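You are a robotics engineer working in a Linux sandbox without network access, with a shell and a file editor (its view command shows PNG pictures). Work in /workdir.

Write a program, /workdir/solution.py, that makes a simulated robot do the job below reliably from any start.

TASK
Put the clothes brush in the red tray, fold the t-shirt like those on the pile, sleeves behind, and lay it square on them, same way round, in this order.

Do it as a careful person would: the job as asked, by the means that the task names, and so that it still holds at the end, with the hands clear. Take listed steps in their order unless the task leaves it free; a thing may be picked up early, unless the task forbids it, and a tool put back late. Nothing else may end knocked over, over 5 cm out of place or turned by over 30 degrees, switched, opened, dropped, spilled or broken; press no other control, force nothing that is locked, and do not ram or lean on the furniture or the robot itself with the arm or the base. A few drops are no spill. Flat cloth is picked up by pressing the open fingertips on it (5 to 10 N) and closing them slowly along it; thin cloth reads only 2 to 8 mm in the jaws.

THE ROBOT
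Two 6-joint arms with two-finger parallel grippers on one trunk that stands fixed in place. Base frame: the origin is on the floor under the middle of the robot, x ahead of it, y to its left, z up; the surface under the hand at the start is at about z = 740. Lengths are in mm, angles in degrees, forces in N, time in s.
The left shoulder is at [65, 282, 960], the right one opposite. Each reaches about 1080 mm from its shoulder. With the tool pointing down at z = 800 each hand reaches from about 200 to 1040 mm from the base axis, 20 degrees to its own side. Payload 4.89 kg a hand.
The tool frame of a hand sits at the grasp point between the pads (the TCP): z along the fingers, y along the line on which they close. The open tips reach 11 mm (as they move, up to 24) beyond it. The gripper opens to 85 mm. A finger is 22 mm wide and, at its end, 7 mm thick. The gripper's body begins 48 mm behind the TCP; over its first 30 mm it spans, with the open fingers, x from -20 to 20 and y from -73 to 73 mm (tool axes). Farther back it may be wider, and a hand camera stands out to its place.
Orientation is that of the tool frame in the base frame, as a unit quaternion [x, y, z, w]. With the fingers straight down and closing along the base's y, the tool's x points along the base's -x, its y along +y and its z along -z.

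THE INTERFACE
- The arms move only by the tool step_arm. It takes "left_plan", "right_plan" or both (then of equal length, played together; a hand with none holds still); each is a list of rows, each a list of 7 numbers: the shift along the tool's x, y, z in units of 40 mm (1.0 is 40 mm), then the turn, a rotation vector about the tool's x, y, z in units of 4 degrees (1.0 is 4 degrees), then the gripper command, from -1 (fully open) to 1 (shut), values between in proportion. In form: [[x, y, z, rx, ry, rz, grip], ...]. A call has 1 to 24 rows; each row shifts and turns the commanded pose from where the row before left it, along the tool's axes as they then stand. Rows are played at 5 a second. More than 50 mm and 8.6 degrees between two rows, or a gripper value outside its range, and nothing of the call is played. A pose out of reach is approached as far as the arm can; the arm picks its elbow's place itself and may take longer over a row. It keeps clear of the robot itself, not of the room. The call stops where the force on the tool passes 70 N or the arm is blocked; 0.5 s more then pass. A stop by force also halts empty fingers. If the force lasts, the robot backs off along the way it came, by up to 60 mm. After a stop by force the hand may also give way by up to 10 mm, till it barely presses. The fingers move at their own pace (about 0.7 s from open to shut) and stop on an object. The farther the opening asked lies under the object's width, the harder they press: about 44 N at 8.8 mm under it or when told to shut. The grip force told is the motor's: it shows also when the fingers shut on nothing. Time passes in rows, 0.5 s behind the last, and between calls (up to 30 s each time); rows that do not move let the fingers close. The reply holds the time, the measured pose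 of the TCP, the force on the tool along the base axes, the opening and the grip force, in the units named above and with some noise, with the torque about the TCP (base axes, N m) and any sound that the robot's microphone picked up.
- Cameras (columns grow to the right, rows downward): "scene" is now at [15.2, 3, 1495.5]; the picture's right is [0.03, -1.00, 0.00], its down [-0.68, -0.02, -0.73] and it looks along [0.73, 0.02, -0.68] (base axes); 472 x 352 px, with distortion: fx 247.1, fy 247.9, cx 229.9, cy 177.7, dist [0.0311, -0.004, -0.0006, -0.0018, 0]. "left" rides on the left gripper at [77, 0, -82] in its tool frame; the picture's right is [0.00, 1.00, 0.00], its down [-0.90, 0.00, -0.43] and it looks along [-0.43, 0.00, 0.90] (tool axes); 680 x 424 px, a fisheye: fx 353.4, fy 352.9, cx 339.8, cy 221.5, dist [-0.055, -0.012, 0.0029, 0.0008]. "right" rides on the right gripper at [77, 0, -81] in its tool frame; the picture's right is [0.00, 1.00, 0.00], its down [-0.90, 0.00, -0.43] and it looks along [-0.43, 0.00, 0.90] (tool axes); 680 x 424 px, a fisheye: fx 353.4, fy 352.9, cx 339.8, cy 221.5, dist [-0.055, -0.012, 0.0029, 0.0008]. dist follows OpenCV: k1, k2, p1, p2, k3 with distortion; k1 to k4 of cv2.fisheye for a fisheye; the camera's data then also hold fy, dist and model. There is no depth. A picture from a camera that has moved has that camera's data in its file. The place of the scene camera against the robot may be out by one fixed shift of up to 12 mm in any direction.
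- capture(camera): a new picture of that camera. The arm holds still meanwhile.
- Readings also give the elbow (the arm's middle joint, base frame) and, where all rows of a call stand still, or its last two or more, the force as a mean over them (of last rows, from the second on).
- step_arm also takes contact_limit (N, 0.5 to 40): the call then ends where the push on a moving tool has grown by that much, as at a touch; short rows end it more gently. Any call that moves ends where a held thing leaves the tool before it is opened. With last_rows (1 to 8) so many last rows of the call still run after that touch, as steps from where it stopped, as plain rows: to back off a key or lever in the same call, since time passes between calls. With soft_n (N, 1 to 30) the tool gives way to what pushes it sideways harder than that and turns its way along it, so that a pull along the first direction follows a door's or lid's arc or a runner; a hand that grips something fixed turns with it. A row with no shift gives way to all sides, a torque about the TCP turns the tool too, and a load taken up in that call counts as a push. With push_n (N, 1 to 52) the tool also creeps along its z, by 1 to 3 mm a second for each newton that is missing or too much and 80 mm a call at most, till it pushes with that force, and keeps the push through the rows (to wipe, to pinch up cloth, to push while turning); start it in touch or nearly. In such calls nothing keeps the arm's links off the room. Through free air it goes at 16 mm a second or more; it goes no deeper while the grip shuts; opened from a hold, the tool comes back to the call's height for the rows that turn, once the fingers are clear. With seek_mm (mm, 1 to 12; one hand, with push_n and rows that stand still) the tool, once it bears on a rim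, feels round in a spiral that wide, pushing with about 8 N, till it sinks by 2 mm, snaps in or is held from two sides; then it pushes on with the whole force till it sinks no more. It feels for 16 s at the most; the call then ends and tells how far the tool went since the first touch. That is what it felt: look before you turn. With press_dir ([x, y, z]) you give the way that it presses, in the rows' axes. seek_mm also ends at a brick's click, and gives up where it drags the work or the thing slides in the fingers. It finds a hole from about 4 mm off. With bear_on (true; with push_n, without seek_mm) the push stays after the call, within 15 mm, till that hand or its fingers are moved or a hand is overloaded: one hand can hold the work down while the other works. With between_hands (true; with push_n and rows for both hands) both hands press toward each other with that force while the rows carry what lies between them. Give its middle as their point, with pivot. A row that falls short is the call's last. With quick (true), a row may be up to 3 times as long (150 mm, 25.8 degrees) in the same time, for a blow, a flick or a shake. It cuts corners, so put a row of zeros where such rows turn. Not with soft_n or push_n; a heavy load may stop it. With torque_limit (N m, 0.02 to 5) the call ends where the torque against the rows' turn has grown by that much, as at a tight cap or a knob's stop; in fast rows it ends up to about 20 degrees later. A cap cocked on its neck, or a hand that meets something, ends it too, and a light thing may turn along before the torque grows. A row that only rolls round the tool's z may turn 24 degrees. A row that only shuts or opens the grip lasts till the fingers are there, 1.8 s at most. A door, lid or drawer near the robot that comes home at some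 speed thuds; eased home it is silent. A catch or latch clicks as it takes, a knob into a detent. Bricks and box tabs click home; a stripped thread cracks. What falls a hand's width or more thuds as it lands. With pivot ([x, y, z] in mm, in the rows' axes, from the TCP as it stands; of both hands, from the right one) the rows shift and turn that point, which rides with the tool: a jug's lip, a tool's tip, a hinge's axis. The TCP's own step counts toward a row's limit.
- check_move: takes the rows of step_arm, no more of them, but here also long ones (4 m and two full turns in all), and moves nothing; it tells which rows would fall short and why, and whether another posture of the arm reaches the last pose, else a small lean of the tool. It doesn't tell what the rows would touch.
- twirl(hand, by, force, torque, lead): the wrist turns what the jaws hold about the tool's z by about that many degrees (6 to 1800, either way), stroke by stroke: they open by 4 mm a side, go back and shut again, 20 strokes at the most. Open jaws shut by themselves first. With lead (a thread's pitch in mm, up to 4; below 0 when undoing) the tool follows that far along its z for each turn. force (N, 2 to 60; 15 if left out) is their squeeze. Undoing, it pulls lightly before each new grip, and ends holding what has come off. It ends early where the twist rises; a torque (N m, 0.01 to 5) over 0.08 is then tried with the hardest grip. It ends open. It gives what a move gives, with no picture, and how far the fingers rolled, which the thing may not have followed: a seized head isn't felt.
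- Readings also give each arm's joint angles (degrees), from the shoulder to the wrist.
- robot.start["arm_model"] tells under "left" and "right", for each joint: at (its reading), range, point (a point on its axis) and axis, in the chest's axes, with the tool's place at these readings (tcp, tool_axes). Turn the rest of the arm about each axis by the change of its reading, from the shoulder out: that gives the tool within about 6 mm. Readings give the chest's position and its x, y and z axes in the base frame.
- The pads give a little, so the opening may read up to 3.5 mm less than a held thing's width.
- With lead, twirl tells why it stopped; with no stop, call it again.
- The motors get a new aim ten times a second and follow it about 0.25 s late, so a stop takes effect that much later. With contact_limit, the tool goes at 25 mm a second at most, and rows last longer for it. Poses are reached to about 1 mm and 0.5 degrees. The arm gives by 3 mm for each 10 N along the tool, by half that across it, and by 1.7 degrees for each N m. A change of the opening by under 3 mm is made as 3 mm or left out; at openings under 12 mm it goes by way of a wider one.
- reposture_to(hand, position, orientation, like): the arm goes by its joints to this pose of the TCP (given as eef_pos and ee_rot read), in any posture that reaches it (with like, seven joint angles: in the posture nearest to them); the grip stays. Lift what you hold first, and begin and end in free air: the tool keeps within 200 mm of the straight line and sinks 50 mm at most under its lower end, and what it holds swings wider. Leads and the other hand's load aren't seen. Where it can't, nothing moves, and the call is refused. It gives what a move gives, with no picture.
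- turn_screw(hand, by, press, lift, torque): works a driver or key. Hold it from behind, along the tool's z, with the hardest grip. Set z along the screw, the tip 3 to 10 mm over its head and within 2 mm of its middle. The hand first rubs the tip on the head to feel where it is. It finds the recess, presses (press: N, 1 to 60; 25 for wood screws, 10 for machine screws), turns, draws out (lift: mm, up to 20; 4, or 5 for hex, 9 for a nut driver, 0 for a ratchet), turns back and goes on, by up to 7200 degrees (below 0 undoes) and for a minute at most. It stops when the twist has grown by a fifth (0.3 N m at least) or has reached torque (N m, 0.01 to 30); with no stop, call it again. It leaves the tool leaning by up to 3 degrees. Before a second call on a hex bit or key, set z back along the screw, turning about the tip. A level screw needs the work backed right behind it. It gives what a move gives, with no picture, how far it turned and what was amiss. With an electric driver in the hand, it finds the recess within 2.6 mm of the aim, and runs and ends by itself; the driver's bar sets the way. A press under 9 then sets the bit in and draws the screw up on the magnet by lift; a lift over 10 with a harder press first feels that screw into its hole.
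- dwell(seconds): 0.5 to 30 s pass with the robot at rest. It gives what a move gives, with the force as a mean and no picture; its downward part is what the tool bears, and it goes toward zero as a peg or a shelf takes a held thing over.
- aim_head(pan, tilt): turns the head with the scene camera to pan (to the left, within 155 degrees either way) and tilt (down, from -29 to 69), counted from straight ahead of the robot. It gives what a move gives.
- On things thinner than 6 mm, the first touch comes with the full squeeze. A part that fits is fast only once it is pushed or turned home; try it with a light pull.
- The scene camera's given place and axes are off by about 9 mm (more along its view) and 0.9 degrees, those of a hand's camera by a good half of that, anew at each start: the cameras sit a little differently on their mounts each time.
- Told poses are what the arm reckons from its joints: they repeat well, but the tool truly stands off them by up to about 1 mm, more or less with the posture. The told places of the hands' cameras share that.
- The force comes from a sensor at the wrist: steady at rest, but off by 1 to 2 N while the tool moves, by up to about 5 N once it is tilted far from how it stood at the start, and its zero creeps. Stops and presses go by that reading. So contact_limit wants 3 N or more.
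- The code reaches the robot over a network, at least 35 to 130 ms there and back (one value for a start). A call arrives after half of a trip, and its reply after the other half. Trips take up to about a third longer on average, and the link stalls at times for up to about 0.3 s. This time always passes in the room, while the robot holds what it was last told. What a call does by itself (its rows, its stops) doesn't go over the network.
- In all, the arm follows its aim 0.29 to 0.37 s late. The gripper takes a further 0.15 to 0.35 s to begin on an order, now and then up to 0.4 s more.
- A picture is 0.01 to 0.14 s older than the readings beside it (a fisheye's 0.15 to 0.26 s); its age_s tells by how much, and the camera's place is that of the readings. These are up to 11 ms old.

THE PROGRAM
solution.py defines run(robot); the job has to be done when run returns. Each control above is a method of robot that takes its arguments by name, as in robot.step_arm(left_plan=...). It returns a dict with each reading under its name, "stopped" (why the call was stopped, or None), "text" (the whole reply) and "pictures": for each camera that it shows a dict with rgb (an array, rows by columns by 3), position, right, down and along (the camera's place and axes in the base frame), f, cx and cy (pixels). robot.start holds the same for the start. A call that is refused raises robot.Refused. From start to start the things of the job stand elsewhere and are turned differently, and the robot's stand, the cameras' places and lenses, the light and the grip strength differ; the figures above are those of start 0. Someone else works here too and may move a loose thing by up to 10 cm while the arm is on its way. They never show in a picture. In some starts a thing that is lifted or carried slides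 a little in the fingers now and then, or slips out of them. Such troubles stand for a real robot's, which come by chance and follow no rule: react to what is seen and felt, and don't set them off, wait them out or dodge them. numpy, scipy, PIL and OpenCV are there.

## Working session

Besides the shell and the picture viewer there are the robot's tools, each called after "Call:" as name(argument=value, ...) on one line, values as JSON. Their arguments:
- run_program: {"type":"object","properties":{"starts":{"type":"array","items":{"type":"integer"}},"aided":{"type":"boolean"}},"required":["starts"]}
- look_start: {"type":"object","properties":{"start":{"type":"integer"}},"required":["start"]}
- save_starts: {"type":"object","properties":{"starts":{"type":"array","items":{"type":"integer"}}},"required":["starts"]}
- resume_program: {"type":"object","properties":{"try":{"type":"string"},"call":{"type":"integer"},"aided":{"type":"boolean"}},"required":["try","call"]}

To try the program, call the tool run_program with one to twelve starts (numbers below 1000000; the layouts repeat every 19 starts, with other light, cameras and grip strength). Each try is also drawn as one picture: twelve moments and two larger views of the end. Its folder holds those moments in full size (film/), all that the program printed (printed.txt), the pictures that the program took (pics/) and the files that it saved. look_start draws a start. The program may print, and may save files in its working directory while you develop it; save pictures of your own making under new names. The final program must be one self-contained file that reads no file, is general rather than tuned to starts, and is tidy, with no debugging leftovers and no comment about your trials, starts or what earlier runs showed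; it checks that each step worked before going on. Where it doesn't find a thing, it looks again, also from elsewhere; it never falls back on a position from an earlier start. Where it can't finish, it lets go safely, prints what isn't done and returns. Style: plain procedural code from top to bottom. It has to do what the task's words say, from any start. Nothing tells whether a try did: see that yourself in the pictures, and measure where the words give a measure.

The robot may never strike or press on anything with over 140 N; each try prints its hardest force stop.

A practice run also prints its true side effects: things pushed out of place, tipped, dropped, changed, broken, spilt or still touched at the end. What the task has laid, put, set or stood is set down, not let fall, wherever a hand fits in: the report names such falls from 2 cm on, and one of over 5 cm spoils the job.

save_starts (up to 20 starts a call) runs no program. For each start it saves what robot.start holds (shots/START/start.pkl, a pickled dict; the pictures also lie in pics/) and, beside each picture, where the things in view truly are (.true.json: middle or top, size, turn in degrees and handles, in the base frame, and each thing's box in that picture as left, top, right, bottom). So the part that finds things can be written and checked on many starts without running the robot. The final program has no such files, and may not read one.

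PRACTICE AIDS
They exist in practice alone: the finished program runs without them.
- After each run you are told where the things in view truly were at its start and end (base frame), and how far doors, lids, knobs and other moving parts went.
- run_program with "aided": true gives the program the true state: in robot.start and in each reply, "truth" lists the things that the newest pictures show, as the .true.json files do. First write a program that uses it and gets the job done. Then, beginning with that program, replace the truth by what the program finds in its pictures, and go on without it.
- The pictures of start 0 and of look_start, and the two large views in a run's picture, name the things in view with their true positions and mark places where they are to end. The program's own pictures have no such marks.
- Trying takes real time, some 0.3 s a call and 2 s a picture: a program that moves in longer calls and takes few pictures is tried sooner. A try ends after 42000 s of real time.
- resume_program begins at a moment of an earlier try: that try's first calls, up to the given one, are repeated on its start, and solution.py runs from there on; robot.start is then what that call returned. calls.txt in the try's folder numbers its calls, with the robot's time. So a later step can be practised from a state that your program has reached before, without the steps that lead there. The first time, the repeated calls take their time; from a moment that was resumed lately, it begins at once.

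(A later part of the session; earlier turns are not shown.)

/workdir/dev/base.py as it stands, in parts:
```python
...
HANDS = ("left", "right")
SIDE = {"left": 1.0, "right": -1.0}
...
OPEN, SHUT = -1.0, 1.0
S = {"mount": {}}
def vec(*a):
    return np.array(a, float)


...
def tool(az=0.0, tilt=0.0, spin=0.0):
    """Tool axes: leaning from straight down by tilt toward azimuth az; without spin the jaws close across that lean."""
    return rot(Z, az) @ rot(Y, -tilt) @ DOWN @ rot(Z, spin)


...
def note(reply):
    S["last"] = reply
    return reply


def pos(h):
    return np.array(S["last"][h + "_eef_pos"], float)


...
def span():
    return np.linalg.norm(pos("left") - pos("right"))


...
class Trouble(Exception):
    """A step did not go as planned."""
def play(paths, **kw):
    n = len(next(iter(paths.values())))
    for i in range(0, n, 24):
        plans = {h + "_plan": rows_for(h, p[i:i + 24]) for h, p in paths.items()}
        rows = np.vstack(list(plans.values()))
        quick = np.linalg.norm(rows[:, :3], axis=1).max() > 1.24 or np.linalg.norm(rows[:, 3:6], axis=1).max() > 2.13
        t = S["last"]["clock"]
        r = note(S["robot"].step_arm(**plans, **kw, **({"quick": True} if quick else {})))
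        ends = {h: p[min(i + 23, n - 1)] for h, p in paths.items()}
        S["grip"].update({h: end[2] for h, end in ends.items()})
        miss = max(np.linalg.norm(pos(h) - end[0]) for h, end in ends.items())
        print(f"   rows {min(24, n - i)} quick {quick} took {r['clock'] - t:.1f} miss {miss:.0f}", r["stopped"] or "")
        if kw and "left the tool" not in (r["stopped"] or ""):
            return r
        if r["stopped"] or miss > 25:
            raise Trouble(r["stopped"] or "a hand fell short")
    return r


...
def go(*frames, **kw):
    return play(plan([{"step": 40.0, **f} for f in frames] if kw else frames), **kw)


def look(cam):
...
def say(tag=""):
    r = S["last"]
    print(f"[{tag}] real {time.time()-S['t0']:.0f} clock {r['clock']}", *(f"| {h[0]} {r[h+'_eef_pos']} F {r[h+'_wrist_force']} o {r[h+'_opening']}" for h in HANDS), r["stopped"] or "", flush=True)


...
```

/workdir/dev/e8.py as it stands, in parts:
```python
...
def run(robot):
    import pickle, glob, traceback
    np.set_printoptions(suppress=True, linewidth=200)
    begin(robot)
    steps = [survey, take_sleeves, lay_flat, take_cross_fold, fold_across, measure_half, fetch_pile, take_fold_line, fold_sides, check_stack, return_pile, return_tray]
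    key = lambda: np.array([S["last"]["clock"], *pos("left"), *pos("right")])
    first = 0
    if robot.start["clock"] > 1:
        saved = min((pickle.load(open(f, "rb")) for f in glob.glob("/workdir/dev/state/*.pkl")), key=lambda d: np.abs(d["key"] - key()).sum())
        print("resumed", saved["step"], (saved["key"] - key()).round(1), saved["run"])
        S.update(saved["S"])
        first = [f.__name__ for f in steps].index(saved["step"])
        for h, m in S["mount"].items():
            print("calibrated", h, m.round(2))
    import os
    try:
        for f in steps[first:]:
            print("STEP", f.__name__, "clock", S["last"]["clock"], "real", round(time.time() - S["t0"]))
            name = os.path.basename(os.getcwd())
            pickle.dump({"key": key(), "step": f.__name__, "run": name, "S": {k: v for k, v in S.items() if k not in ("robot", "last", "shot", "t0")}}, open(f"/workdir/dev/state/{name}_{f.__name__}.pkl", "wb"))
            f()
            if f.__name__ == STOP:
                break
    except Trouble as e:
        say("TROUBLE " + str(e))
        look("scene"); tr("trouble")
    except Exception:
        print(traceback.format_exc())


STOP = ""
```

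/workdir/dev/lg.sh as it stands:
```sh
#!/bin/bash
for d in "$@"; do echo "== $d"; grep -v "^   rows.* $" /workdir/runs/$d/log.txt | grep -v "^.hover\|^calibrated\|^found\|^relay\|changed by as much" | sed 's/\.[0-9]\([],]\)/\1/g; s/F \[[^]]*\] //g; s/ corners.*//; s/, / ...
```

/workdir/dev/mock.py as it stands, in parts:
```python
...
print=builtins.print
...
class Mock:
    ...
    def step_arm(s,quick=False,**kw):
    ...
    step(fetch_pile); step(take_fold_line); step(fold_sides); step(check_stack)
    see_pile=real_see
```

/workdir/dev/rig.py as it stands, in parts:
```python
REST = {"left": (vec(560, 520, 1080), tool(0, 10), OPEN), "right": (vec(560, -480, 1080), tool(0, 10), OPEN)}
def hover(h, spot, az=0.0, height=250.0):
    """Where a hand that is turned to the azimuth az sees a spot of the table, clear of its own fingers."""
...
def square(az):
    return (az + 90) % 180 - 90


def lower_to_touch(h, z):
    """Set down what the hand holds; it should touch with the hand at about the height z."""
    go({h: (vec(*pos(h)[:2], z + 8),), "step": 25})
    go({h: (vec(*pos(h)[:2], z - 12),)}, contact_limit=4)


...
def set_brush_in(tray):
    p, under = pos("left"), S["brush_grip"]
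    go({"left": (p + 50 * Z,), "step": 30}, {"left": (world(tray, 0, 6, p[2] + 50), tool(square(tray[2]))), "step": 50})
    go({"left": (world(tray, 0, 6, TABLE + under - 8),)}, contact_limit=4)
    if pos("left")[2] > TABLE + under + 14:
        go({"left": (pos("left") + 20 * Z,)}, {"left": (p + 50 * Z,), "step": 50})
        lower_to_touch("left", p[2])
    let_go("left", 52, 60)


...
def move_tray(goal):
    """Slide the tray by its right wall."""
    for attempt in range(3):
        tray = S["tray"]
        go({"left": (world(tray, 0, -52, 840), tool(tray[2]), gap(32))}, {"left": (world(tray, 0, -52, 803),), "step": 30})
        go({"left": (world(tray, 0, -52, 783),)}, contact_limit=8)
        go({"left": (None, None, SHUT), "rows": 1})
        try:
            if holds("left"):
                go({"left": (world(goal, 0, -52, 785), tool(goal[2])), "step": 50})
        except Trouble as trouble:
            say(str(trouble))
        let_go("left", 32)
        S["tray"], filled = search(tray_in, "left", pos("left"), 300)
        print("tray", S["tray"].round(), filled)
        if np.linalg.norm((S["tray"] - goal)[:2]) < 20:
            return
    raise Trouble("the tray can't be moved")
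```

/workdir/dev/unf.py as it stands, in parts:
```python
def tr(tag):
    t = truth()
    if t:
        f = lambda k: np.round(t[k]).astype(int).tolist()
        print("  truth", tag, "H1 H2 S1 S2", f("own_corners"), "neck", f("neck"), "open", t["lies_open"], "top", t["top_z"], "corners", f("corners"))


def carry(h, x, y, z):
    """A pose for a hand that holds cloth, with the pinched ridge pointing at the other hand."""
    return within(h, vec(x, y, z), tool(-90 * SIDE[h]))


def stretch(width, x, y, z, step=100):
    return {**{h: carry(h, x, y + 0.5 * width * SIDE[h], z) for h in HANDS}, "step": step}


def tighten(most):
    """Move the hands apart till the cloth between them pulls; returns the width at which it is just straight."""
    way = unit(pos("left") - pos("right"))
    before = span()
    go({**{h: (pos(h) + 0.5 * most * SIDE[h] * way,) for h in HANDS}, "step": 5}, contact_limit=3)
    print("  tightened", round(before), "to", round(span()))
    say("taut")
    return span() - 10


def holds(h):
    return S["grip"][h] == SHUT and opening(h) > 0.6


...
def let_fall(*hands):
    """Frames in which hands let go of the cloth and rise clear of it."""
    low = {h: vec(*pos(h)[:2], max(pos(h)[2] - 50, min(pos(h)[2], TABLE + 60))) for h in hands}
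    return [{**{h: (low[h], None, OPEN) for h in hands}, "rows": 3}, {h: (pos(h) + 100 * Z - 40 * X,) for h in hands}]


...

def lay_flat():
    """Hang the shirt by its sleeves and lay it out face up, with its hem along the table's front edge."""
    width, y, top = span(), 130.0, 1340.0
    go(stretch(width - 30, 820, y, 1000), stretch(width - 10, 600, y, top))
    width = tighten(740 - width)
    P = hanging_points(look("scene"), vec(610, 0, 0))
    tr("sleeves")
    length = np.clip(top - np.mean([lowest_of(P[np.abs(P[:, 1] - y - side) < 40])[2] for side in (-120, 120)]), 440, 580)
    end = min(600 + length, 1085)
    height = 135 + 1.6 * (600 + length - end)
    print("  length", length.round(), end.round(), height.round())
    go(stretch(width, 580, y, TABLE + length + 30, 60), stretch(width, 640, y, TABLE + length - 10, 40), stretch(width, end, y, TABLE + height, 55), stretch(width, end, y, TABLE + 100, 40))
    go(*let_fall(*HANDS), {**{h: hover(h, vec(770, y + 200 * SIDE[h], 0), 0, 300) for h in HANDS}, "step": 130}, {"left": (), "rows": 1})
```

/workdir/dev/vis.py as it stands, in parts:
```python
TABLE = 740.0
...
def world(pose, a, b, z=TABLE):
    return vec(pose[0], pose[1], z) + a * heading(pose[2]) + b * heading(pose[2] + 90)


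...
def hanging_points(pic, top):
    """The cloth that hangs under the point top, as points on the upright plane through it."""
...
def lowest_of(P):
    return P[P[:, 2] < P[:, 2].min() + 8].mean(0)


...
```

```bash
cd /workdir/dev; for s in 2 3 4 5 6 8; do ./lg.sh 021_start$s | awk '/^==/{print} /STEP take_sleeves/{p=1} p' | grep -v "truth tip\|truth hang\|  hang\|  low\|truth diagonal"; done
```

```text
== 021_start2
STEP take_sleeves clock 80.8 real 105
  pinch {'right': (array([775., 37.,744.]),-17)}
[pinched in 3] clock 89.8 | l [560,519,1079] o 85.1 | r [774,35,767] o 5.9 
  pinch {'left': (array([899., 93.,744.]),-105)}
[pinched in 8] clock 107.3 | l [899,93,765] o 6.8 | r [764,-590,887] o 4.9 
SPAN 708
  truth laid  [[993,596,746],[810,280,757],[991,-168,841],[671,300,749]] neck [831,-38,742] open 0.46 top 872.0
  match [ 815.14  -55.62 -135.93   -0.01] rms 1.9 others [3,4,4]
  print share 0.0
  pinch {'left': (array([691.,310.,744.]),-33)}
[pinched in 4] clock 124.1 | l [693,310,766] o 4.0 | r [991,-152,872] o 4.9 
STEP lay_flat clock 124.1 real 919
  tightened 551 to 672
  truth sleeves  [[618,355,796],[611,-113,805],[591,-222,1312],[601,481,1311]] neck [579,99,1209] open 0.1 top 1339.0
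Traceback (most recent call last):
  File "solution.py",line 1058,in run
    f()
    ~^^
  File "solution.py",line 859,in lay_flat
    print("  length",length.round(),end.round(),height.round())
                                      ^^^^^^^^^
AttributeError: 'int' object has no attribute 'round'

== 021_start3
STEP take_sleeves clock 78.2 real 105
  pinch {'right': (array([778., 36.,744.]),-19)}
[pinched in 7] clock 90.2 | l [560,519,1078] o 85.1 | r [777,35,767] o 7.3 
  pinch {'left': (array([753., 83.,744.]),-88)}
[pinched in 3] clock 102.9 | l [753,82,767] o 5.9 | r [758,-620,885] o 5.9 
SPAN 713
  truth laid  [[991,586,745],[804,278,746],[988,-174,842],[672,311,745]] neck [823,-32,742] open 0.5 top 869.0
  match [ 808.28  -47.58 -136.17   -0.  ] rms 1.1 others [3,3,5]
  print share 0.0
  pinch {'left': (array([696.,321.,744.]),-36)}
[pinched in 3] clock 119.0 | l [697,322,767] o 4.0 | r [989,-152,870] o 5.9 
STEP lay_flat clock 119.0 real 829
  tightened 560 to 679
  truth sleeves  [[591,628,805],[577,418,558],[567,340,637],[600,485,1310]] neck [566,490,959] open 0.1 top 1331.0
Traceback (most recent call last):
  File "solution.py",line 1058,in run
    f()
    ~^^
  File "solution.py",line 856,in lay_flat
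    length = np.clip(top - np.mean([lowest_of(P[np.abs(P[:,1] - y - side) < 40])[2] for side in (-120,120)]),440,580)
                                    ~~~~~~~~~^^^^^^^^^^^^^^^^^^^^^^^^^^^^^^^^^^^^
  File "solution.py",line 593,in lowest_of
    return P[P[:,2] < P[:,2].min() + 8].mean(0)
                       ~~~~~~~~~~~^^
ValueError: zero-size array to reduction operation minimum which has no identity

== 021_start4
STEP take_sleeves clock 79.2 real 103
  pinch {'right': (array([779.,-24.,744.]),-11)}
[pinched in 3] clock 88.1 | l [560,520,1080] o 85.3 | r [779,-22,786] o 4.9 
  pinch {'left': (array([713., -3.,744.]),-75)}
[pinched in 8] clock 106.0 | l [713,-5,768] o 4.1 | r [760,-329,885] o 4.3 
SPAN 347
  pinch {'right': (array([736., 49.,744.]),18)}
[pinched in 4] clock 122.4 | l [991,370,871] o 2.3 | r [736,47,764] o 4.3 
  pinch {'left': (array([787.,110.,744.]),-93)}
[pinched in 7] clock 140.1 | l [785,110,764] o 7.2 | r [761,-614,886] o 4.1 
SPAN 736
  truth laid  [[986,605,742],[820,267,749],[997,-165,848],[675,338,745]] neck [805,-12,742] open 0.49 top 873.0
  match [ 790.07  -28.81 -139.09   -0.03] rms 1.1 others [3,5,5]
  print share 0.0
  pinch {'left': (array([699.,344.,744.]),-39)}
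[pinched in 7] clock 160.2 | l [700,344,766] o 6.1 | r [990,-162,871] o 4.1 
STEP lay_flat clock 160.2 real 1417
  tightened 586 to 718
  truth sleeves  [[621,354,809],[619,-117,838],[600,-234,1313],[597,503,1305]] neck [583,128,1194] open 0.11 top 1338.0
Traceback (most recent call last):
  File "solution.py",line 1058,in run
    f()
    ~^^
  File "solution.py",line 859,in lay_flat
    print("  length",length.round(),end.round(),height.round())
                                      ^^^^^^^^^
AttributeError: 'int' object has no attribute 'round'

== 021_start5
== 021_start6
STEP take_sleeves clock 108.0 real 145
  pinch {'right': (array([775., 36.,744.]),-19)}
[pinched in 7] clock 119.8 | l [561,520,1080] o 85.2 | r [775,34,768] o 6.8 
  pinch {'left': (array([913.,126.,744.]),-107)}
[pinched in 7] clock 137.3 | l [914,127,765] o 5.6 | r [760,-566,889] o 5.3 
SPAN 722
  truth laid  [[1004,596,750],[822,273,757],[989,-174,840],[680,298,742]] neck [842,-42,742] open 0.45 top 869.0
  match [ 825.88  -62.03 -134.33   -0.01] rms 1.4 others [3,4,5]
  print share 0.0
  pinch {'left': (array([702.,306.,744.]),-37)}
[pinched in 7] clock 156.5 | l [702,306,766] o 4.7 | r [991,-155,871] o 5.3 
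STEP lay_flat clock 156.5 real 1033
  tightened 547 to 679
  truth sleeves  [[618,354,800],[611,-115,812],[589,-229,1312],[605,484,1309]] neck [576,98,1217] open 0.11 top 1338.0
Traceback (most recent call last):
  File "solution.py",line 1058,in run
    f()
    ~^^
  File "solution.py",line 859,in lay_flat
    print("  length",length.round(),end.round(),height.round())
                                      ^^^^^^^^^
AttributeError: 'int' object has no attribute 'round'

== 021_start8
STEP take_sleeves clock 76.3 real 105
  pinch {'right': (array([775., 39.,744.]),-20)}
[pinched in 3] clock 84.0 | l [560,519,1080] o 84.8 | r [775,38,767] o 6.4 
  pinch {'left': (array([890., 75.,744.]),-105)}
[pinched in 8] clock 100.6 | l [889,75,766] o 7.0 | r [760,-620,888] o 5.8 
SPAN 718
  truth laid  [[985,592,742],[823,279,756],[988,-173,838],[687,303,748]] neck [846,-36,742] open 0.44 top 870.0
  match [ 829.4   -52.65 -135.      0.03] rms 1.2 others [3,5,5]
  print share 0.0
  pinch {'left': (array([709.,313.,744.]),-31)}
[pinched in 4] clock 118.9 | l [711,313,766] o 3.8 | r [989,-155,869] o 5.8 
STEP lay_flat clock 118.9 real 842
  tightened 544 to 676
  truth sleeves  [[623,362,805],[617,-114,811],[593,-226,1312],[603,486,1311]] neck [581,101,1217] open 0.1 top 1340.0
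Traceback (most recent call last):
  File "solution.py",line 1058,in run
    f()
    ~^^
  File "solution.py",line 859,in lay_flat
    print("  length",length.round(),end.round(),height.round())
                                      ^^^^^^^^^
AttributeError: 'int' object has no attribute 'round'
```

```bash
cd /workdir/runs; tail -22 021_start3/log.txt | head -12 | cut -c1-260; cat 021_start5/log.txt | cut -c1-230 | tail -75; tail -5 021_start3/calls.txt | cut -c1-300;  tail -4 021_start8/calls.txt | cut -c1-300
```

```text
   rows 6 quick True took 2.3 miss 1 
[pinched in 3.8] real 829 clock 119.0 | l [697.8, 322.5, 767.2] F [0.8, 0.5, 6.4] o 4.0 | r [989.7, -152.9, 870.8] F [-0.5, 0.0, 0.1] o 5.9 
STEP lay_flat clock 119.0 real 829
   rows 9 quick True took 2.9 miss 4 
   rows 18 quick False took 3.5 miss 27 stopped in row 15 (left hand): the force on the tool changed by as much as was asked; the commanded pose now lies on the row's line, as far along as the tool got
  tightened 560 to 679
[taut] real 953 clock 125.4 | l [600.7, 470.0, 1335.7] F [-0.5, 0.1, -1.9] o 3.5 | r [600.1, -209.0, 1340.4] F [0.3, 0.1, 1.0] o 4.8 stopped in row 15 (left hand): the force on the tool changed by as much as was asked; the commanded pose now lies on the row's 
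  truth sleeves H1 H2 S1 S2 [[591, 628, 805], [577, 418, 558], [567, 340, 637], [600, 485, 1310]] neck [566, 490, 959] open 0.1 top 1331.0 corners [[610, 262, 751], [650, 600, 786], [591, 628, 805], [589, 279, 718]]
Traceback (most recent call last):
  File "solution.py", line 1058, in run
    f()
    ~^^
STEP survey clock 0.0 real 0
   rows 4 quick True took 1.7 miss 1 
   rows 2 quick True took 1.6 miss 0 
   rows 4 quick True took 2.4 miss 1 
   rows 6 quick True took 2.3 miss 1 
   rows 10 quick True took 3.1 miss 1 
   rows 4 quick True took 1.8 miss 1 
   rows 6 quick True took 2.2 miss 1 
calibrated right [  -3.7   -0.     5.2   -0.1    0.3   -0.1  921.7 -324.    31.     0.9   -0.5] cost 173.8
   rows 2 quick True took 1.7 miss 1 
   rows 4 quick True took 1.9 miss 1 
   rows 5 quick True took 2.2 miss 0 
   rows 6 quick True took 2.2 miss 1 
   rows 10 quick True took 3.0 miss 1 
   rows 4 quick True took 1.8 miss 1 
   rows 6 quick True took 2.3 miss 0 
calibrated left [ -3.4   2.7  -2.8  -1.1   0.   -0.4 837.  445.1  -6.6   2.6  -0. ] cost 61.5
   rows 3 quick True took 1.7 miss 1 
found [ 934.09367742 -337.88464443   17.49598252] [837.7456409  444.92491355  -6.57711218]
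   rows 3 quick True took 1.8 miss 1 
brush [ 922. -324.   31.] 779.0 {'name': 'clothes brush', 'centre': [922.0, -325.0, 795.0], 'size': [40.0, 120.0, 32.0], 'yaw': -57.0, 'tilt': 0, 'foot_top_z': [779.0, 811.0]}
   rows 4 quick True took 2.2 miss 1 
   rows 1 quick False took 2.1 miss 1 
   rows 1 quick False took 1.7 miss 0 
   rows 20 quick True took 4.9 miss 4 
   rows 1 quick False took 1.0 miss 1 
   rows 1 quick False took 1.5 miss 12 stopped in row 1 (right hand): the force on the tool changed by as much as was asked; the commanded pose now lies on the row's line, as far along as the tool got
   rows 3 quick True took 2.1 miss 0 
   rows 6 quick True took 2.1 miss 2 
   rows 4 quick True took 2.6 miss 2 
brush [687. 199.  32.] 740.0 {'name': 'clothes brush', 'centre': [687.0, 198.0, 756.0], 'size': [40.0, 120.0, 32.0], 'yaw': -58.0, 'tilt': 0, 'foot_top_z': [740.0, 772.0]}
   rows 4 quick True took 2.9 miss 2 
   rows 1 quick False took 2.2 miss 1 
   rows 1 quick False took 2.6 miss 1 
   rows 8 quick False took 2.4 miss 1 
   rows 2 quick False took 2.5 miss 26 stopped in row 2 (left hand): the force on the tool changed by as much as was asked; the commanded pose now lies on the row's line, as far along as the tool got
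   rows 7 quick False took 2.2 miss 2 
   rows 2 quick False took 1.3 miss 22 stopped in row 2 (left hand): the force on the tool passed its limit at 70 N (the readings are from after the stop); the commanded pose is now the measured one
[stopped in row 2 (left hand): the force on the tool passed its limit at 70 N (the readings are from after the stop); the commanded pose is now the measured one] real 92 clock 70.0 | l [686.0, 196.9, 794.7] F [-0.1, -0.3, 0.1] o 3
   rows 3 quick True took 2.0 miss 1 
   rows 4 quick True took 1.7 miss 1 
   rows 6 quick True took 2.3 miss 3 
   rows 1 quick False took 1.4 miss 17 stopped in row 1 (left hand): the force on the tool changed by as much as was asked; the commanded pose now lies on the row's line, as far along as the tool got
   rows 1 quick False took 1.6 miss 0 
   rows 3 quick True took 2.0 miss 1 
   rows 3 quick True took 2.1 miss 1 
tray [717. 212.  -7.] True
   rows 4 quick True took 2.7 miss 1 
   rows 1 quick False took 1.4 miss 16 stopped in row 1 (left hand): the force on the tool changed by as much as was asked; the commanded pose now lies on the row's line, as far along as the tool got
   rows 1 quick False took 1.6 miss 0 
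   rows 3 quick True took 2.1 miss 1 
   rows 3 quick True took 2.3 miss 2 
tray [717. 212.  -7.] True
   rows 5 quick True took 2.1 miss 0 
   rows 1 quick False took 1.4 miss 16 stopped in row 1 (left hand): the force on the tool changed by as much as was asked; the commanded pose now lies on the row's line, as far along as the tool got
   rows 1 quick False took 1.6 miss 0 
   rows 3 quick True took 1.8 miss 1 
   rows 3 quick True took 2.2 miss 1 
tray [718. 212.  -7.] True
[TROUBLE the tray can't be moved] real 129 clock 102.3 | l [701.4, 159.6, 1040.0] F [0.2, 0.0, -0.5] o 85.1 | r [559.7, -479.3, 1079.5] F [0.1, 0.1, -0.7] o 85.1 
  truth trouble H1 H2 S1 S2 [[855, -122, 743], [829, -18, 742], [972, -109, 752], [788, -97, 741]] neck [879, 81, 744] open 0.12 top 884.0 corners [[777, -119, 743], [992, -94, 747], [919, 80, 750], [772, 35, 801]]
73 115.2 s step_arm
74 119.0 s step_arm
75 121.9 s step_arm
76 125.4 s step_arm
77 125.5 s capture
74 118.9 s step_arm
75 121.4 s step_arm
76 125.1 s step_arm
77 125.2 s capture
```

View /workdir/runs/021_start5/film.png

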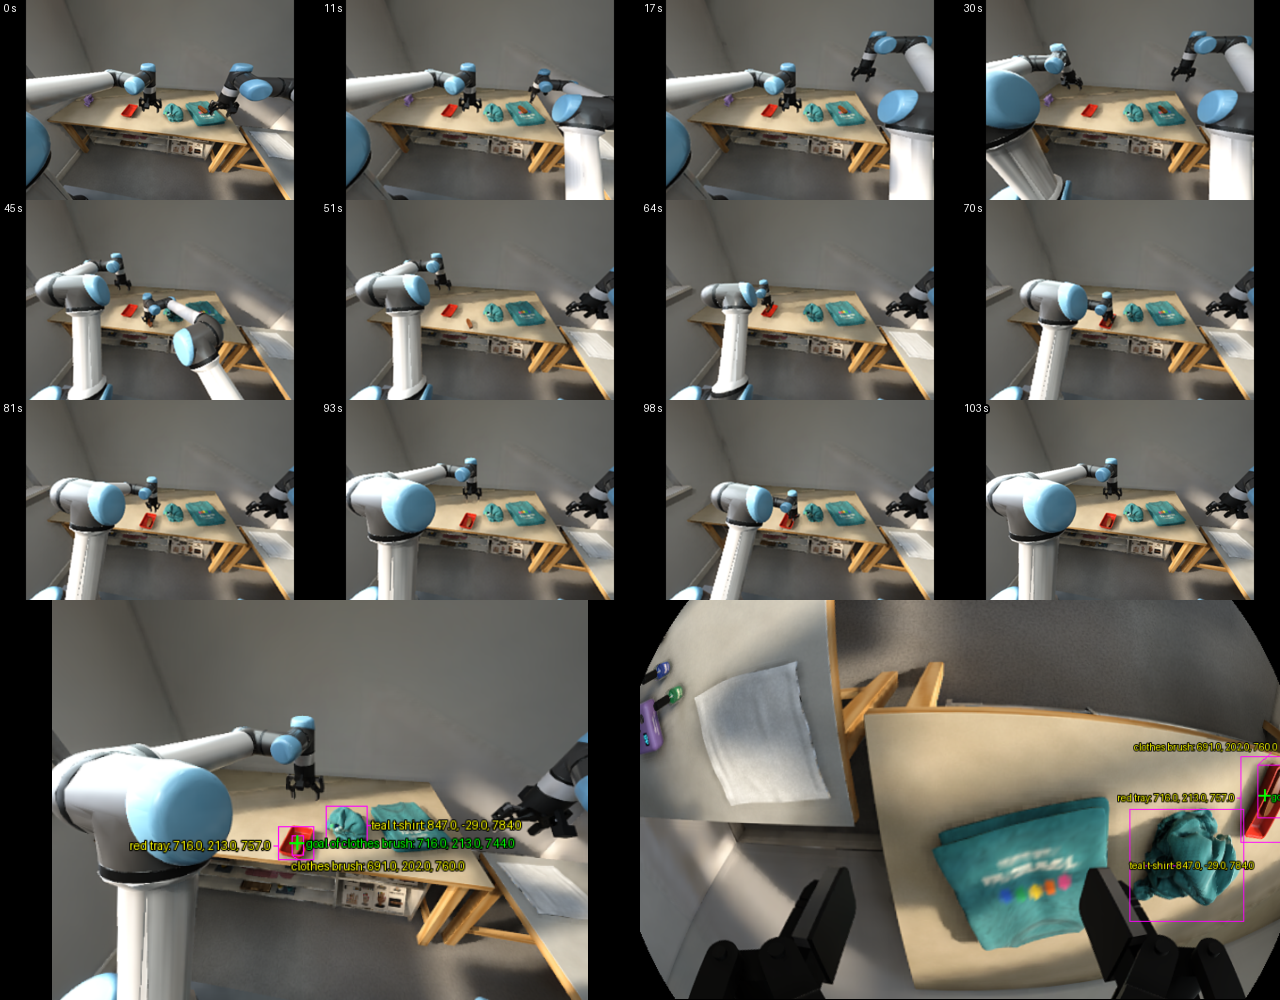

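```bash
cd /workdir/dev && python3 - <<'E'
r=open('rig.py').read()
r=r.replace('''    go({h: (vec(*pos(h)[:2], z + 8),), "step": 25})
    go({h: (vec(*pos(h)[:2], z - 12),)}, contact_limit=4)
''','''    go({h: (vec(*pos(h)[:2], z - 12),)}, contact_limit=4)
''')
r=r.replace('''    go({"left": (p + 50 * Z,), "step": 30}, {"left": (world(tray, 0, 6, p[2] + 50), tool(square(tray[2]))), "step": 50})
    go({"left": (world(tray, 0, 6, TABLE + under - 8),)}, contact_limit=4)
    if pos("left")[2] > TABLE + under + 14:
        go({"left": (pos("left") + 20 * Z,)}, {"left": (p + 50 * Z,), "step": 50})
        lower_to_touch("left", p[2])
''','''    go({"left": (p + 55 * Z,), "step": 30}, {"left": (world(tray, 0, 6, p[2] + 55), tool(square(tray[2]))), "step": 50})
    lower_to_touch("left", p[2] + 4)
    if pos("left")[2] > p[2] + 26:
        go({"left": (pos("left") + 45 * Z,), "step": 30}, {"left": (vec(*p[:2], pos("left")[2] + 45),), "step": 50})
        lower_to_touch("left", p[2])
''').replace('''    p, under = pos("left"), S["brush_grip"]
    go({"left": (p + 55''','''    p = pos("left")
    go({"left": (p + 55''')
r=r.replace('''    """Slide the tray by its right wall."""
    for attempt in range(3):
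        tray = S["tray"]
''','''    """Slide the tray by one of its long walls."""
    for wall in (-52, 52) * 3:
        tray = S["tray"]
''').replace("world(tray, 0, -52,","world(tray, 0, wall,").replace("world(goal, 0, -52,","world(goal, 0, wall,")
open('rig.py','w').write(r)

s=open('unf.py').read()
a=s.index('def lay_flat')
s=s[:a]+'''def lay_flat():
    """Hang the shirt by its sleeves and lay it out face up, with its hem along the table's front edge."""
    width, y, top = span(), 130.0, 1340.0
    go(stretch(width - 30, 820, y, 1000), stretch(width - 10, 650, y, top))
    width = tighten(760 - width)
    P = hanging_points(look("scene"), vec(660, 0, 0))
    tr("sleeves")
    hem = [P[np.abs(P[:, 1] - y - side) < 40] for side in (-120, 120)]
    if not all(map(len, hem)):
        raise Trouble("the shirt doesn't hang from both hands")
    length = np.clip(top - np.mean([lowest_of(Q)[2] for Q in hem]), 440, 580)
    end = min(600 + length, 1085.0)
    height = 135 + 1.6 * (600 + length - end)
    print("  length", round(length), round(end), round(height))
    go(stretch(width, 605, y, TABLE + length + 30, 30), stretch(width, 650, y, TABLE + length - 15, 25), stretch(width, end, y, TABLE + height, 55), stretch(width, end, y, TABLE + 100, 40))
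    go(*let_fall(*HANDS), {**{h: hover(h, vec(770, y + 200 * SIDE[h], 0), 0, 300) for h in HANDS}, "step": 130}, {"left": (), "rows": 1})


def gather():
    """Let down what the hands still hold of the shirt in the middle of the table, and take them clear of it."""
    note(S["robot"].step_arm(**{h + "_plan": [[0, 0, 0, 0, 0, 0, S["grip"][h]]] * 3 for h in HANDS}))
    held = [h for h in HANDS if holds(h) and pos(h)[2] > TABLE + 45]
    say(f"gather {held}")
    for h in HANDS:
        if h not in held:
            go({h: (None, None, OPEN), "rows": 1}, {h: (vec(*pos(h)[:2], max(pos(h)[2], 900)),)})
    for h in HANDS:
        if h not in held:
            go({h: REST[h]})
    if held:
        width = min(span(), 300) * (len(held) - 1)
        go(*[{h: carry(h, x, 150 + 0.5 * width * SIDE[h], z) for h in held} for x, z in ((760, 1300), (780, 1150), (900, 850))])
        go(*let_fall(*held), {h: REST[h] for h in held})
'''
s=s.replace('''    say("taut")
    return span() - 10''','''    say("taut")
    return span() - 10''')
open('unf.py','w').write(s)

b=open('base.py').read()
b=b.replace('''        r = note(S["robot"].step_arm(**plans, **kw, **({"quick": True} if quick else {})))
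''','''        held = [h for h, p in paths.items() if holds(h) and all(g == SHUT for _, _, g in p[i:i + 24])]
        r = note(S["robot"].step_arm(**plans, **kw, **({"quick": True} if quick else {})))
''').replace('''        if kw and "left the tool" not in (r["stopped"] or ""):
            return r
''','''        if "left the tool" in (r["stopped"] or "") or not all(map(holds, held)):
            raise Trouble("the hold is lost")
        if kw:
            return r
''')
open('base.py','w').write(b)

e=open('e8.py').read()
a=e.index('    import os')
e=e[:a]+'''    import os
    name = os.path.basename(os.getcwd())
    for attempt in range(3):
        try:
            for f in steps[first:]:
                print("STEP", f.__name__, "clock", S["last"]["clock"], "real", round(time.time() - S["t0"]))
                pickle.dump({"key": key(), "step": f.__name__, "run": name, "S": {k: v for k, v in S.items() if k not in ("robot", "last", "shot", "t0")}}, open(f"/workdir/dev/state/{name}_{attempt}_{f.__name__}.pkl", "wb"))
                f()
                if f.__name__ == STOP:
                    break
            return
        except Trouble as e:
            say("TROUBLE " + str(e))
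            look("scene"); tr("trouble")
            if f is survey or "lost" not in str(e) and "both hands" not in str(e) or "home" in S:
                return
            gather()
            first = 1
        except Exception:
            print(traceback.format_exc())
            return


STOP = ""
'''
open('e8.py','w').write(e)
f=open('fold.py').read()
print([l for l in f.split('\n') if 'print(' in l])
E
./mk.sh base.py cam.py vis.py rig.py unf.py fold.py e8.py && sed -i 's/    see_pile=real_see/    see_pile=real_see; go(stretch(500,650,130,1300)); go({h:(None,None,SHUT) for h in HANDS}); step(gather)/' mock.py && python3 mock.py 2>&1 | grep "!!\|Trace\|Error\|STEP"; python3 fake.py 2>&1 | tail
```

```text
['    print("  line", np.linalg.norm(line).round(), azimuth(line).round())', '    print("  half: collar", local(collar, HALF_FOLD).round(), (collar[2] - HALF_FOLD[2]).round(1), "edge", [local(e, collar).round() for e in edge.values()], "chest", None if chest is None else local(chest, collar).round())', '    print("  pile", pose, [(t["centre"], square(t["yaw"] + 90)) for t in S["shot"].get("truth") or [] if t["name"] == "folded teal t-shirt"])', '    print("  goal", goal)', '    print("  stack", pile.round(1), "chest", None if chest is None else (local(chest, pile).round(), wrap(chest[2] - pile[2]).round()))']
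STEP take_sleeves
STEP lay_flat
STEP take_cross_fold
STEP fold_across
STEP measure_half
STEP fetch_pile
STEP take_fold_line
STEP fold_sides
STEP check_stack
STEP gather
STEP take_sleeves
STEP lay_flat
STEP take_cross_fold
STEP fold_across
STEP measure_half
STEP fetch_pile
STEP take_fold_line
STEP fold_sides
STEP check_stack
STEP gather
undefined set() unused ['well_inside', 'print_share']
```

```bash
cd /workdir/dev && wc -l *.py && cat mk.sh && cat base.py
```

```text
   211 base.py
    45 cam.py
    27 e1.py
    39 e10.py
    18 e11.py
    12 e2.py
    36 e3.py
    25 e4.py
    43 e5.py
    60 e6.py
    25 e7.py
    54 e8.py
    39 e9.py
    12 fake.py
   160 fold.py
   134 fold_016.py
   138 fold_old.py
    38 k1.py
     6 kin.py
    14 last.py
    87 mock.py
   124 rig.py
    15 sheet.py
    15 st1.py
    14 t1.py
    46 tools.py
   156 unf.py
   164 unf_016.py
   184 unf_old.py
   347 vis.py
  2288 total
#!/bin/bash
cd /workdir/dev; cat "$@" > ../solution.py; python3 -m py_compile ../solution.py
import time
import numpy as np
import cv2
from scipy import ndimage, optimize
from scipy.spatial.transform import Rotation as Rot, Slerp

HANDS = ("left", "right")
SIDE = {"left": 1.0, "right": -1.0}
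OTHER = {"left": "right", "right": "left"}
DOWN = np.array([[-1.0, 0, 0], [0, 1.0, 0], [0, 0, -1.0]])
X, Y, Z = np.eye(3)
OPEN, SHUT = -1.0, 1.0
S = {"mount": {}}


def vec(*a):
    return np.array(a, float)


def unit(v):
    v = np.asarray(v, float)
    return v / (np.linalg.norm(v) + 1e-12)


def rot(axis, deg):
    return Rot.from_rotvec(unit(axis) * np.radians(deg)).as_matrix()


def heading(deg):
    return vec(np.cos(np.radians(deg)), np.sin(np.radians(deg)), 0)


def azimuth(v):
    return np.degrees(np.arctan2(v[1], v[0]))


def wrap(deg):
    return (deg + 180) % 360 - 180


def tool(az=0.0, tilt=0.0, spin=0.0):
    """Tool axes: leaning from straight down by tilt toward azimuth az; without spin the jaws close across that lean."""
    return rot(Z, az) @ rot(Y, -tilt) @ DOWN @ rot(Z, spin)


def gap(mm):
    """Gripper command for an opening."""
    return 1.0 - mm / 42.5


def arm_joints(h, p, R):
    """Joint angles for a tool pose and the reach that is left (mm, below zero when out of reach)."""
    s = SIDE[h]
    a = R[:, 2]
    w = np.asarray(p, float) - 242.0 * a - vec(60, 420 * s, 960)
    r = max(np.hypot(w[0], w[1]), 135.0)
    az = np.arctan2(w[1], w[0]) + s * np.arcsin(134.0 / r)
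    out, n = vec(np.cos(az), np.sin(az), 0), vec(-np.sin(az), np.cos(az), 0)
    u = unit(np.cross(a, n))
    c = w - 100.0 * u
    d = np.hypot(c @ out, c[2])
    bend = np.arccos(np.clip((d * d - 425.0**2 - 392.0**2) / (2 * 425.0 * 392.0), -1, 1))
    lean = np.arctan2(c @ out, c[2]) - np.arctan2(392 * np.sin(bend), 425 + 392 * np.cos(bend))
    pitch = lean + bend + np.arctan2(u[2], u @ out)
    roll = np.arccos(np.clip(-s * (a @ n), -1, 1))
    spin = -s * np.arctan2(u @ R[:, 1], -u @ R[:, 0])
    return np.degrees([-s * az, lean, bend, pitch, roll, spin]), 817.0 - d


def within(h, p, R, axis=None):
    """The pose with the tool leaning outward (about the axis, if given) as little as the arm needs to reach it."""
    across = np.cross((p - vec(60, 420 * SIDE[h], 0)) * vec(1, 1, 0), Z)
    axis = across if axis is None else axis * np.sign(axis @ across)
    leans = [rot(axis, a) @ R for a in range(0, 101, 2)]
    spare = np.array([arm_joints(h, p, Q)[1] for Q in leans])
    return p, leans[np.argmax(np.minimum(spare, 14.0))]


def note(reply):
    S["last"] = reply
    return reply


def pos(h):
    return np.array(S["last"][h + "_eef_pos"], float)


def ori(h):
    return Rot.from_quat(S["last"][h + "_ee_rot"]).as_matrix()


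def span():
    return np.linalg.norm(pos("left") - pos("right"))


def opening(h):
    return S["last"][h + "_opening"]


def begin(robot):
    S["robot"] = robot
    note(robot.start)
    S["grip"] = {h: (OPEN if opening(h) > 80 else SHUT if robot.start[h + "_finger_force"] > 5 else gap(opening(h))) for h in HANDS}
    S["t0"] = time.time()


def rows_for(h, path):
    p, R = pos(h), ori(h)
    rows = []
    for q, Q, g in path:
        d = R.T @ (np.asarray(q) - p) / 40.0
        w = np.degrees(Rot.from_matrix(R.T @ Q).as_rotvec()) / 4.0
        rows.append([float(x) for x in (*d, *w, np.clip(g, -1, 1))])
        p, R = np.asarray(q), Q
    return rows


class Trouble(Exception):
    """A step did not go as planned."""


def play(paths, **kw):
    n = len(next(iter(paths.values())))
    for i in range(0, n, 24):
        plans = {h + "_plan": rows_for(h, p[i:i + 24]) for h, p in paths.items()}
        rows = np.vstack(list(plans.values()))
        quick = np.linalg.norm(rows[:, :3], axis=1).max() > 1.24 or np.linalg.norm(rows[:, 3:6], axis=1).max() > 2.13
        t = S["last"]["clock"]
        held = [h for h, p in paths.items() if holds(h) and all(g == SHUT for _, _, g in p[i:i + 24])]
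        r = note(S["robot"].step_arm(**plans, **kw, **({"quick": True} if quick else {})))
        ends = {h: p[min(i + 23, n - 1)] for h, p in paths.items()}
        S["grip"].update({h: end[2] for h, end in ends.items()})
        miss = max(np.linalg.norm(pos(h) - end[0]) for h, end in ends.items())
        print(f"   rows {min(24, n - i)} quick {quick} took {r['clock'] - t:.1f} miss {miss:.0f}", r["stopped"] or "")
        if "left the tool" in (r["stopped"] or "") or not all(map(holds, held)):
            raise Trouble("the hold is lost")
        if kw:
            return r
        if r["stopped"] or miss > 25:
            raise Trouble(r["stopped"] or "a hand fell short")
    return r


def reachable(h, p, R):
    """This pose, or one close to it that the arm reaches."""
    if arm_joints(h, p, R)[1] < 4:
        p, R = within(h, p, R)
        p = p + max(4 - arm_joints(h, p, R)[1], 0) * unit(vec(60, 420 * SIDE[h], 960) - p)
    return p, R


def between(a, b, t):
    return a[0] + (b[0] - a[0]) * t, Slerp([0, 1], Rot.from_matrix([a[1], b[1]]))(min(t, 1.0)).as_matrix()


def rows_needed(a, b, step):
    angle = np.degrees(Rot.from_matrix(a[1].T @ b[1]).magnitude())
    return max(np.linalg.norm(b[0] - a[0]) / step, angle / (0.17 * step), 0.5)


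def plan(frames):
    """Rows for the hands through key frames: {"left": (p, R, grip), "right": ..., "rows": n or "step": mm a row}."""
    hands = [h for h in HANDS if any(h in f for f in frames)]
    now = {h: (pos(h), ori(h), S["grip"][h]) for h in hands}
    paths = {h: [now[h]] for h in hands}
    for f in frames:
        goal = {h: tuple(old if new is None else new for old, new in zip(now[h], tuple(f.get(h, ())) + (None,) * 3)) for h in hands}
        n = f.get("rows") or int(np.ceil(max(rows_needed(now[h], goal[h], f.get("step", 100.0)) for h in hands)))
        for t in np.arange(1, n + 1) / n:
            row = {h: reachable(h, *between(now[h], goal[h], t)) if h in f else paths[h][-1][:2] for h in hands}
            parts = int(np.ceil(max(rows_needed(paths[h][-1], row[h], 145.0) for h in hands)))
            for h in hands:
                paths[h] += [(*between(paths[h][-1], row[h], (i + 1) / parts), goal[h][2]) for i in range(parts)]
        now = goal
    return {h: path[1:] for h, path in paths.items()}


def go(*frames, **kw):
    return play(plan([{"step": 40.0, **f} for f in frames] if kw else frames), **kw)


def look(cam):
    r = S["robot"].capture(camera=cam)
    S["shot"] = r
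    pic = r["pictures"][cam]
    if cam in S["mount"]:
        pic["position"], turn = remount(pic, S["mount"][cam])
        for k in ("right", "down", "along"):
            pic[k] = turn @ pic[k]
    if cam in HANDS:
        pic["tool"] = (pos(cam), ori(cam), opening(cam) / 2)
        with open("tools.txt", "a") as f:
            f.write(f"{cam} {opening(cam)}\n")
    return pic


def truth(name="teal t-shirt"):
    for src in (S.get("shot", {}), S["last"], S["robot"].start):
        for t in src.get("truth") or []:
            if t["name"] == name:
                return t


def say(tag=""):
    r = S["last"]
    print(f"[{tag}] real {time.time()-S['t0']:.0f} clock {r['clock']}", *(f"| {h[0]} {r[h+'_eef_pos']} F {r[h+'_wrist_force']} o {r[h+'_opening']}" for h in HANDS), r["stopped"] or "", flush=True)


def print(*a, **k):
    with open("log.txt", "a") as f:
        f.write(" ".join(str(x) for x in a) + "\n")
```

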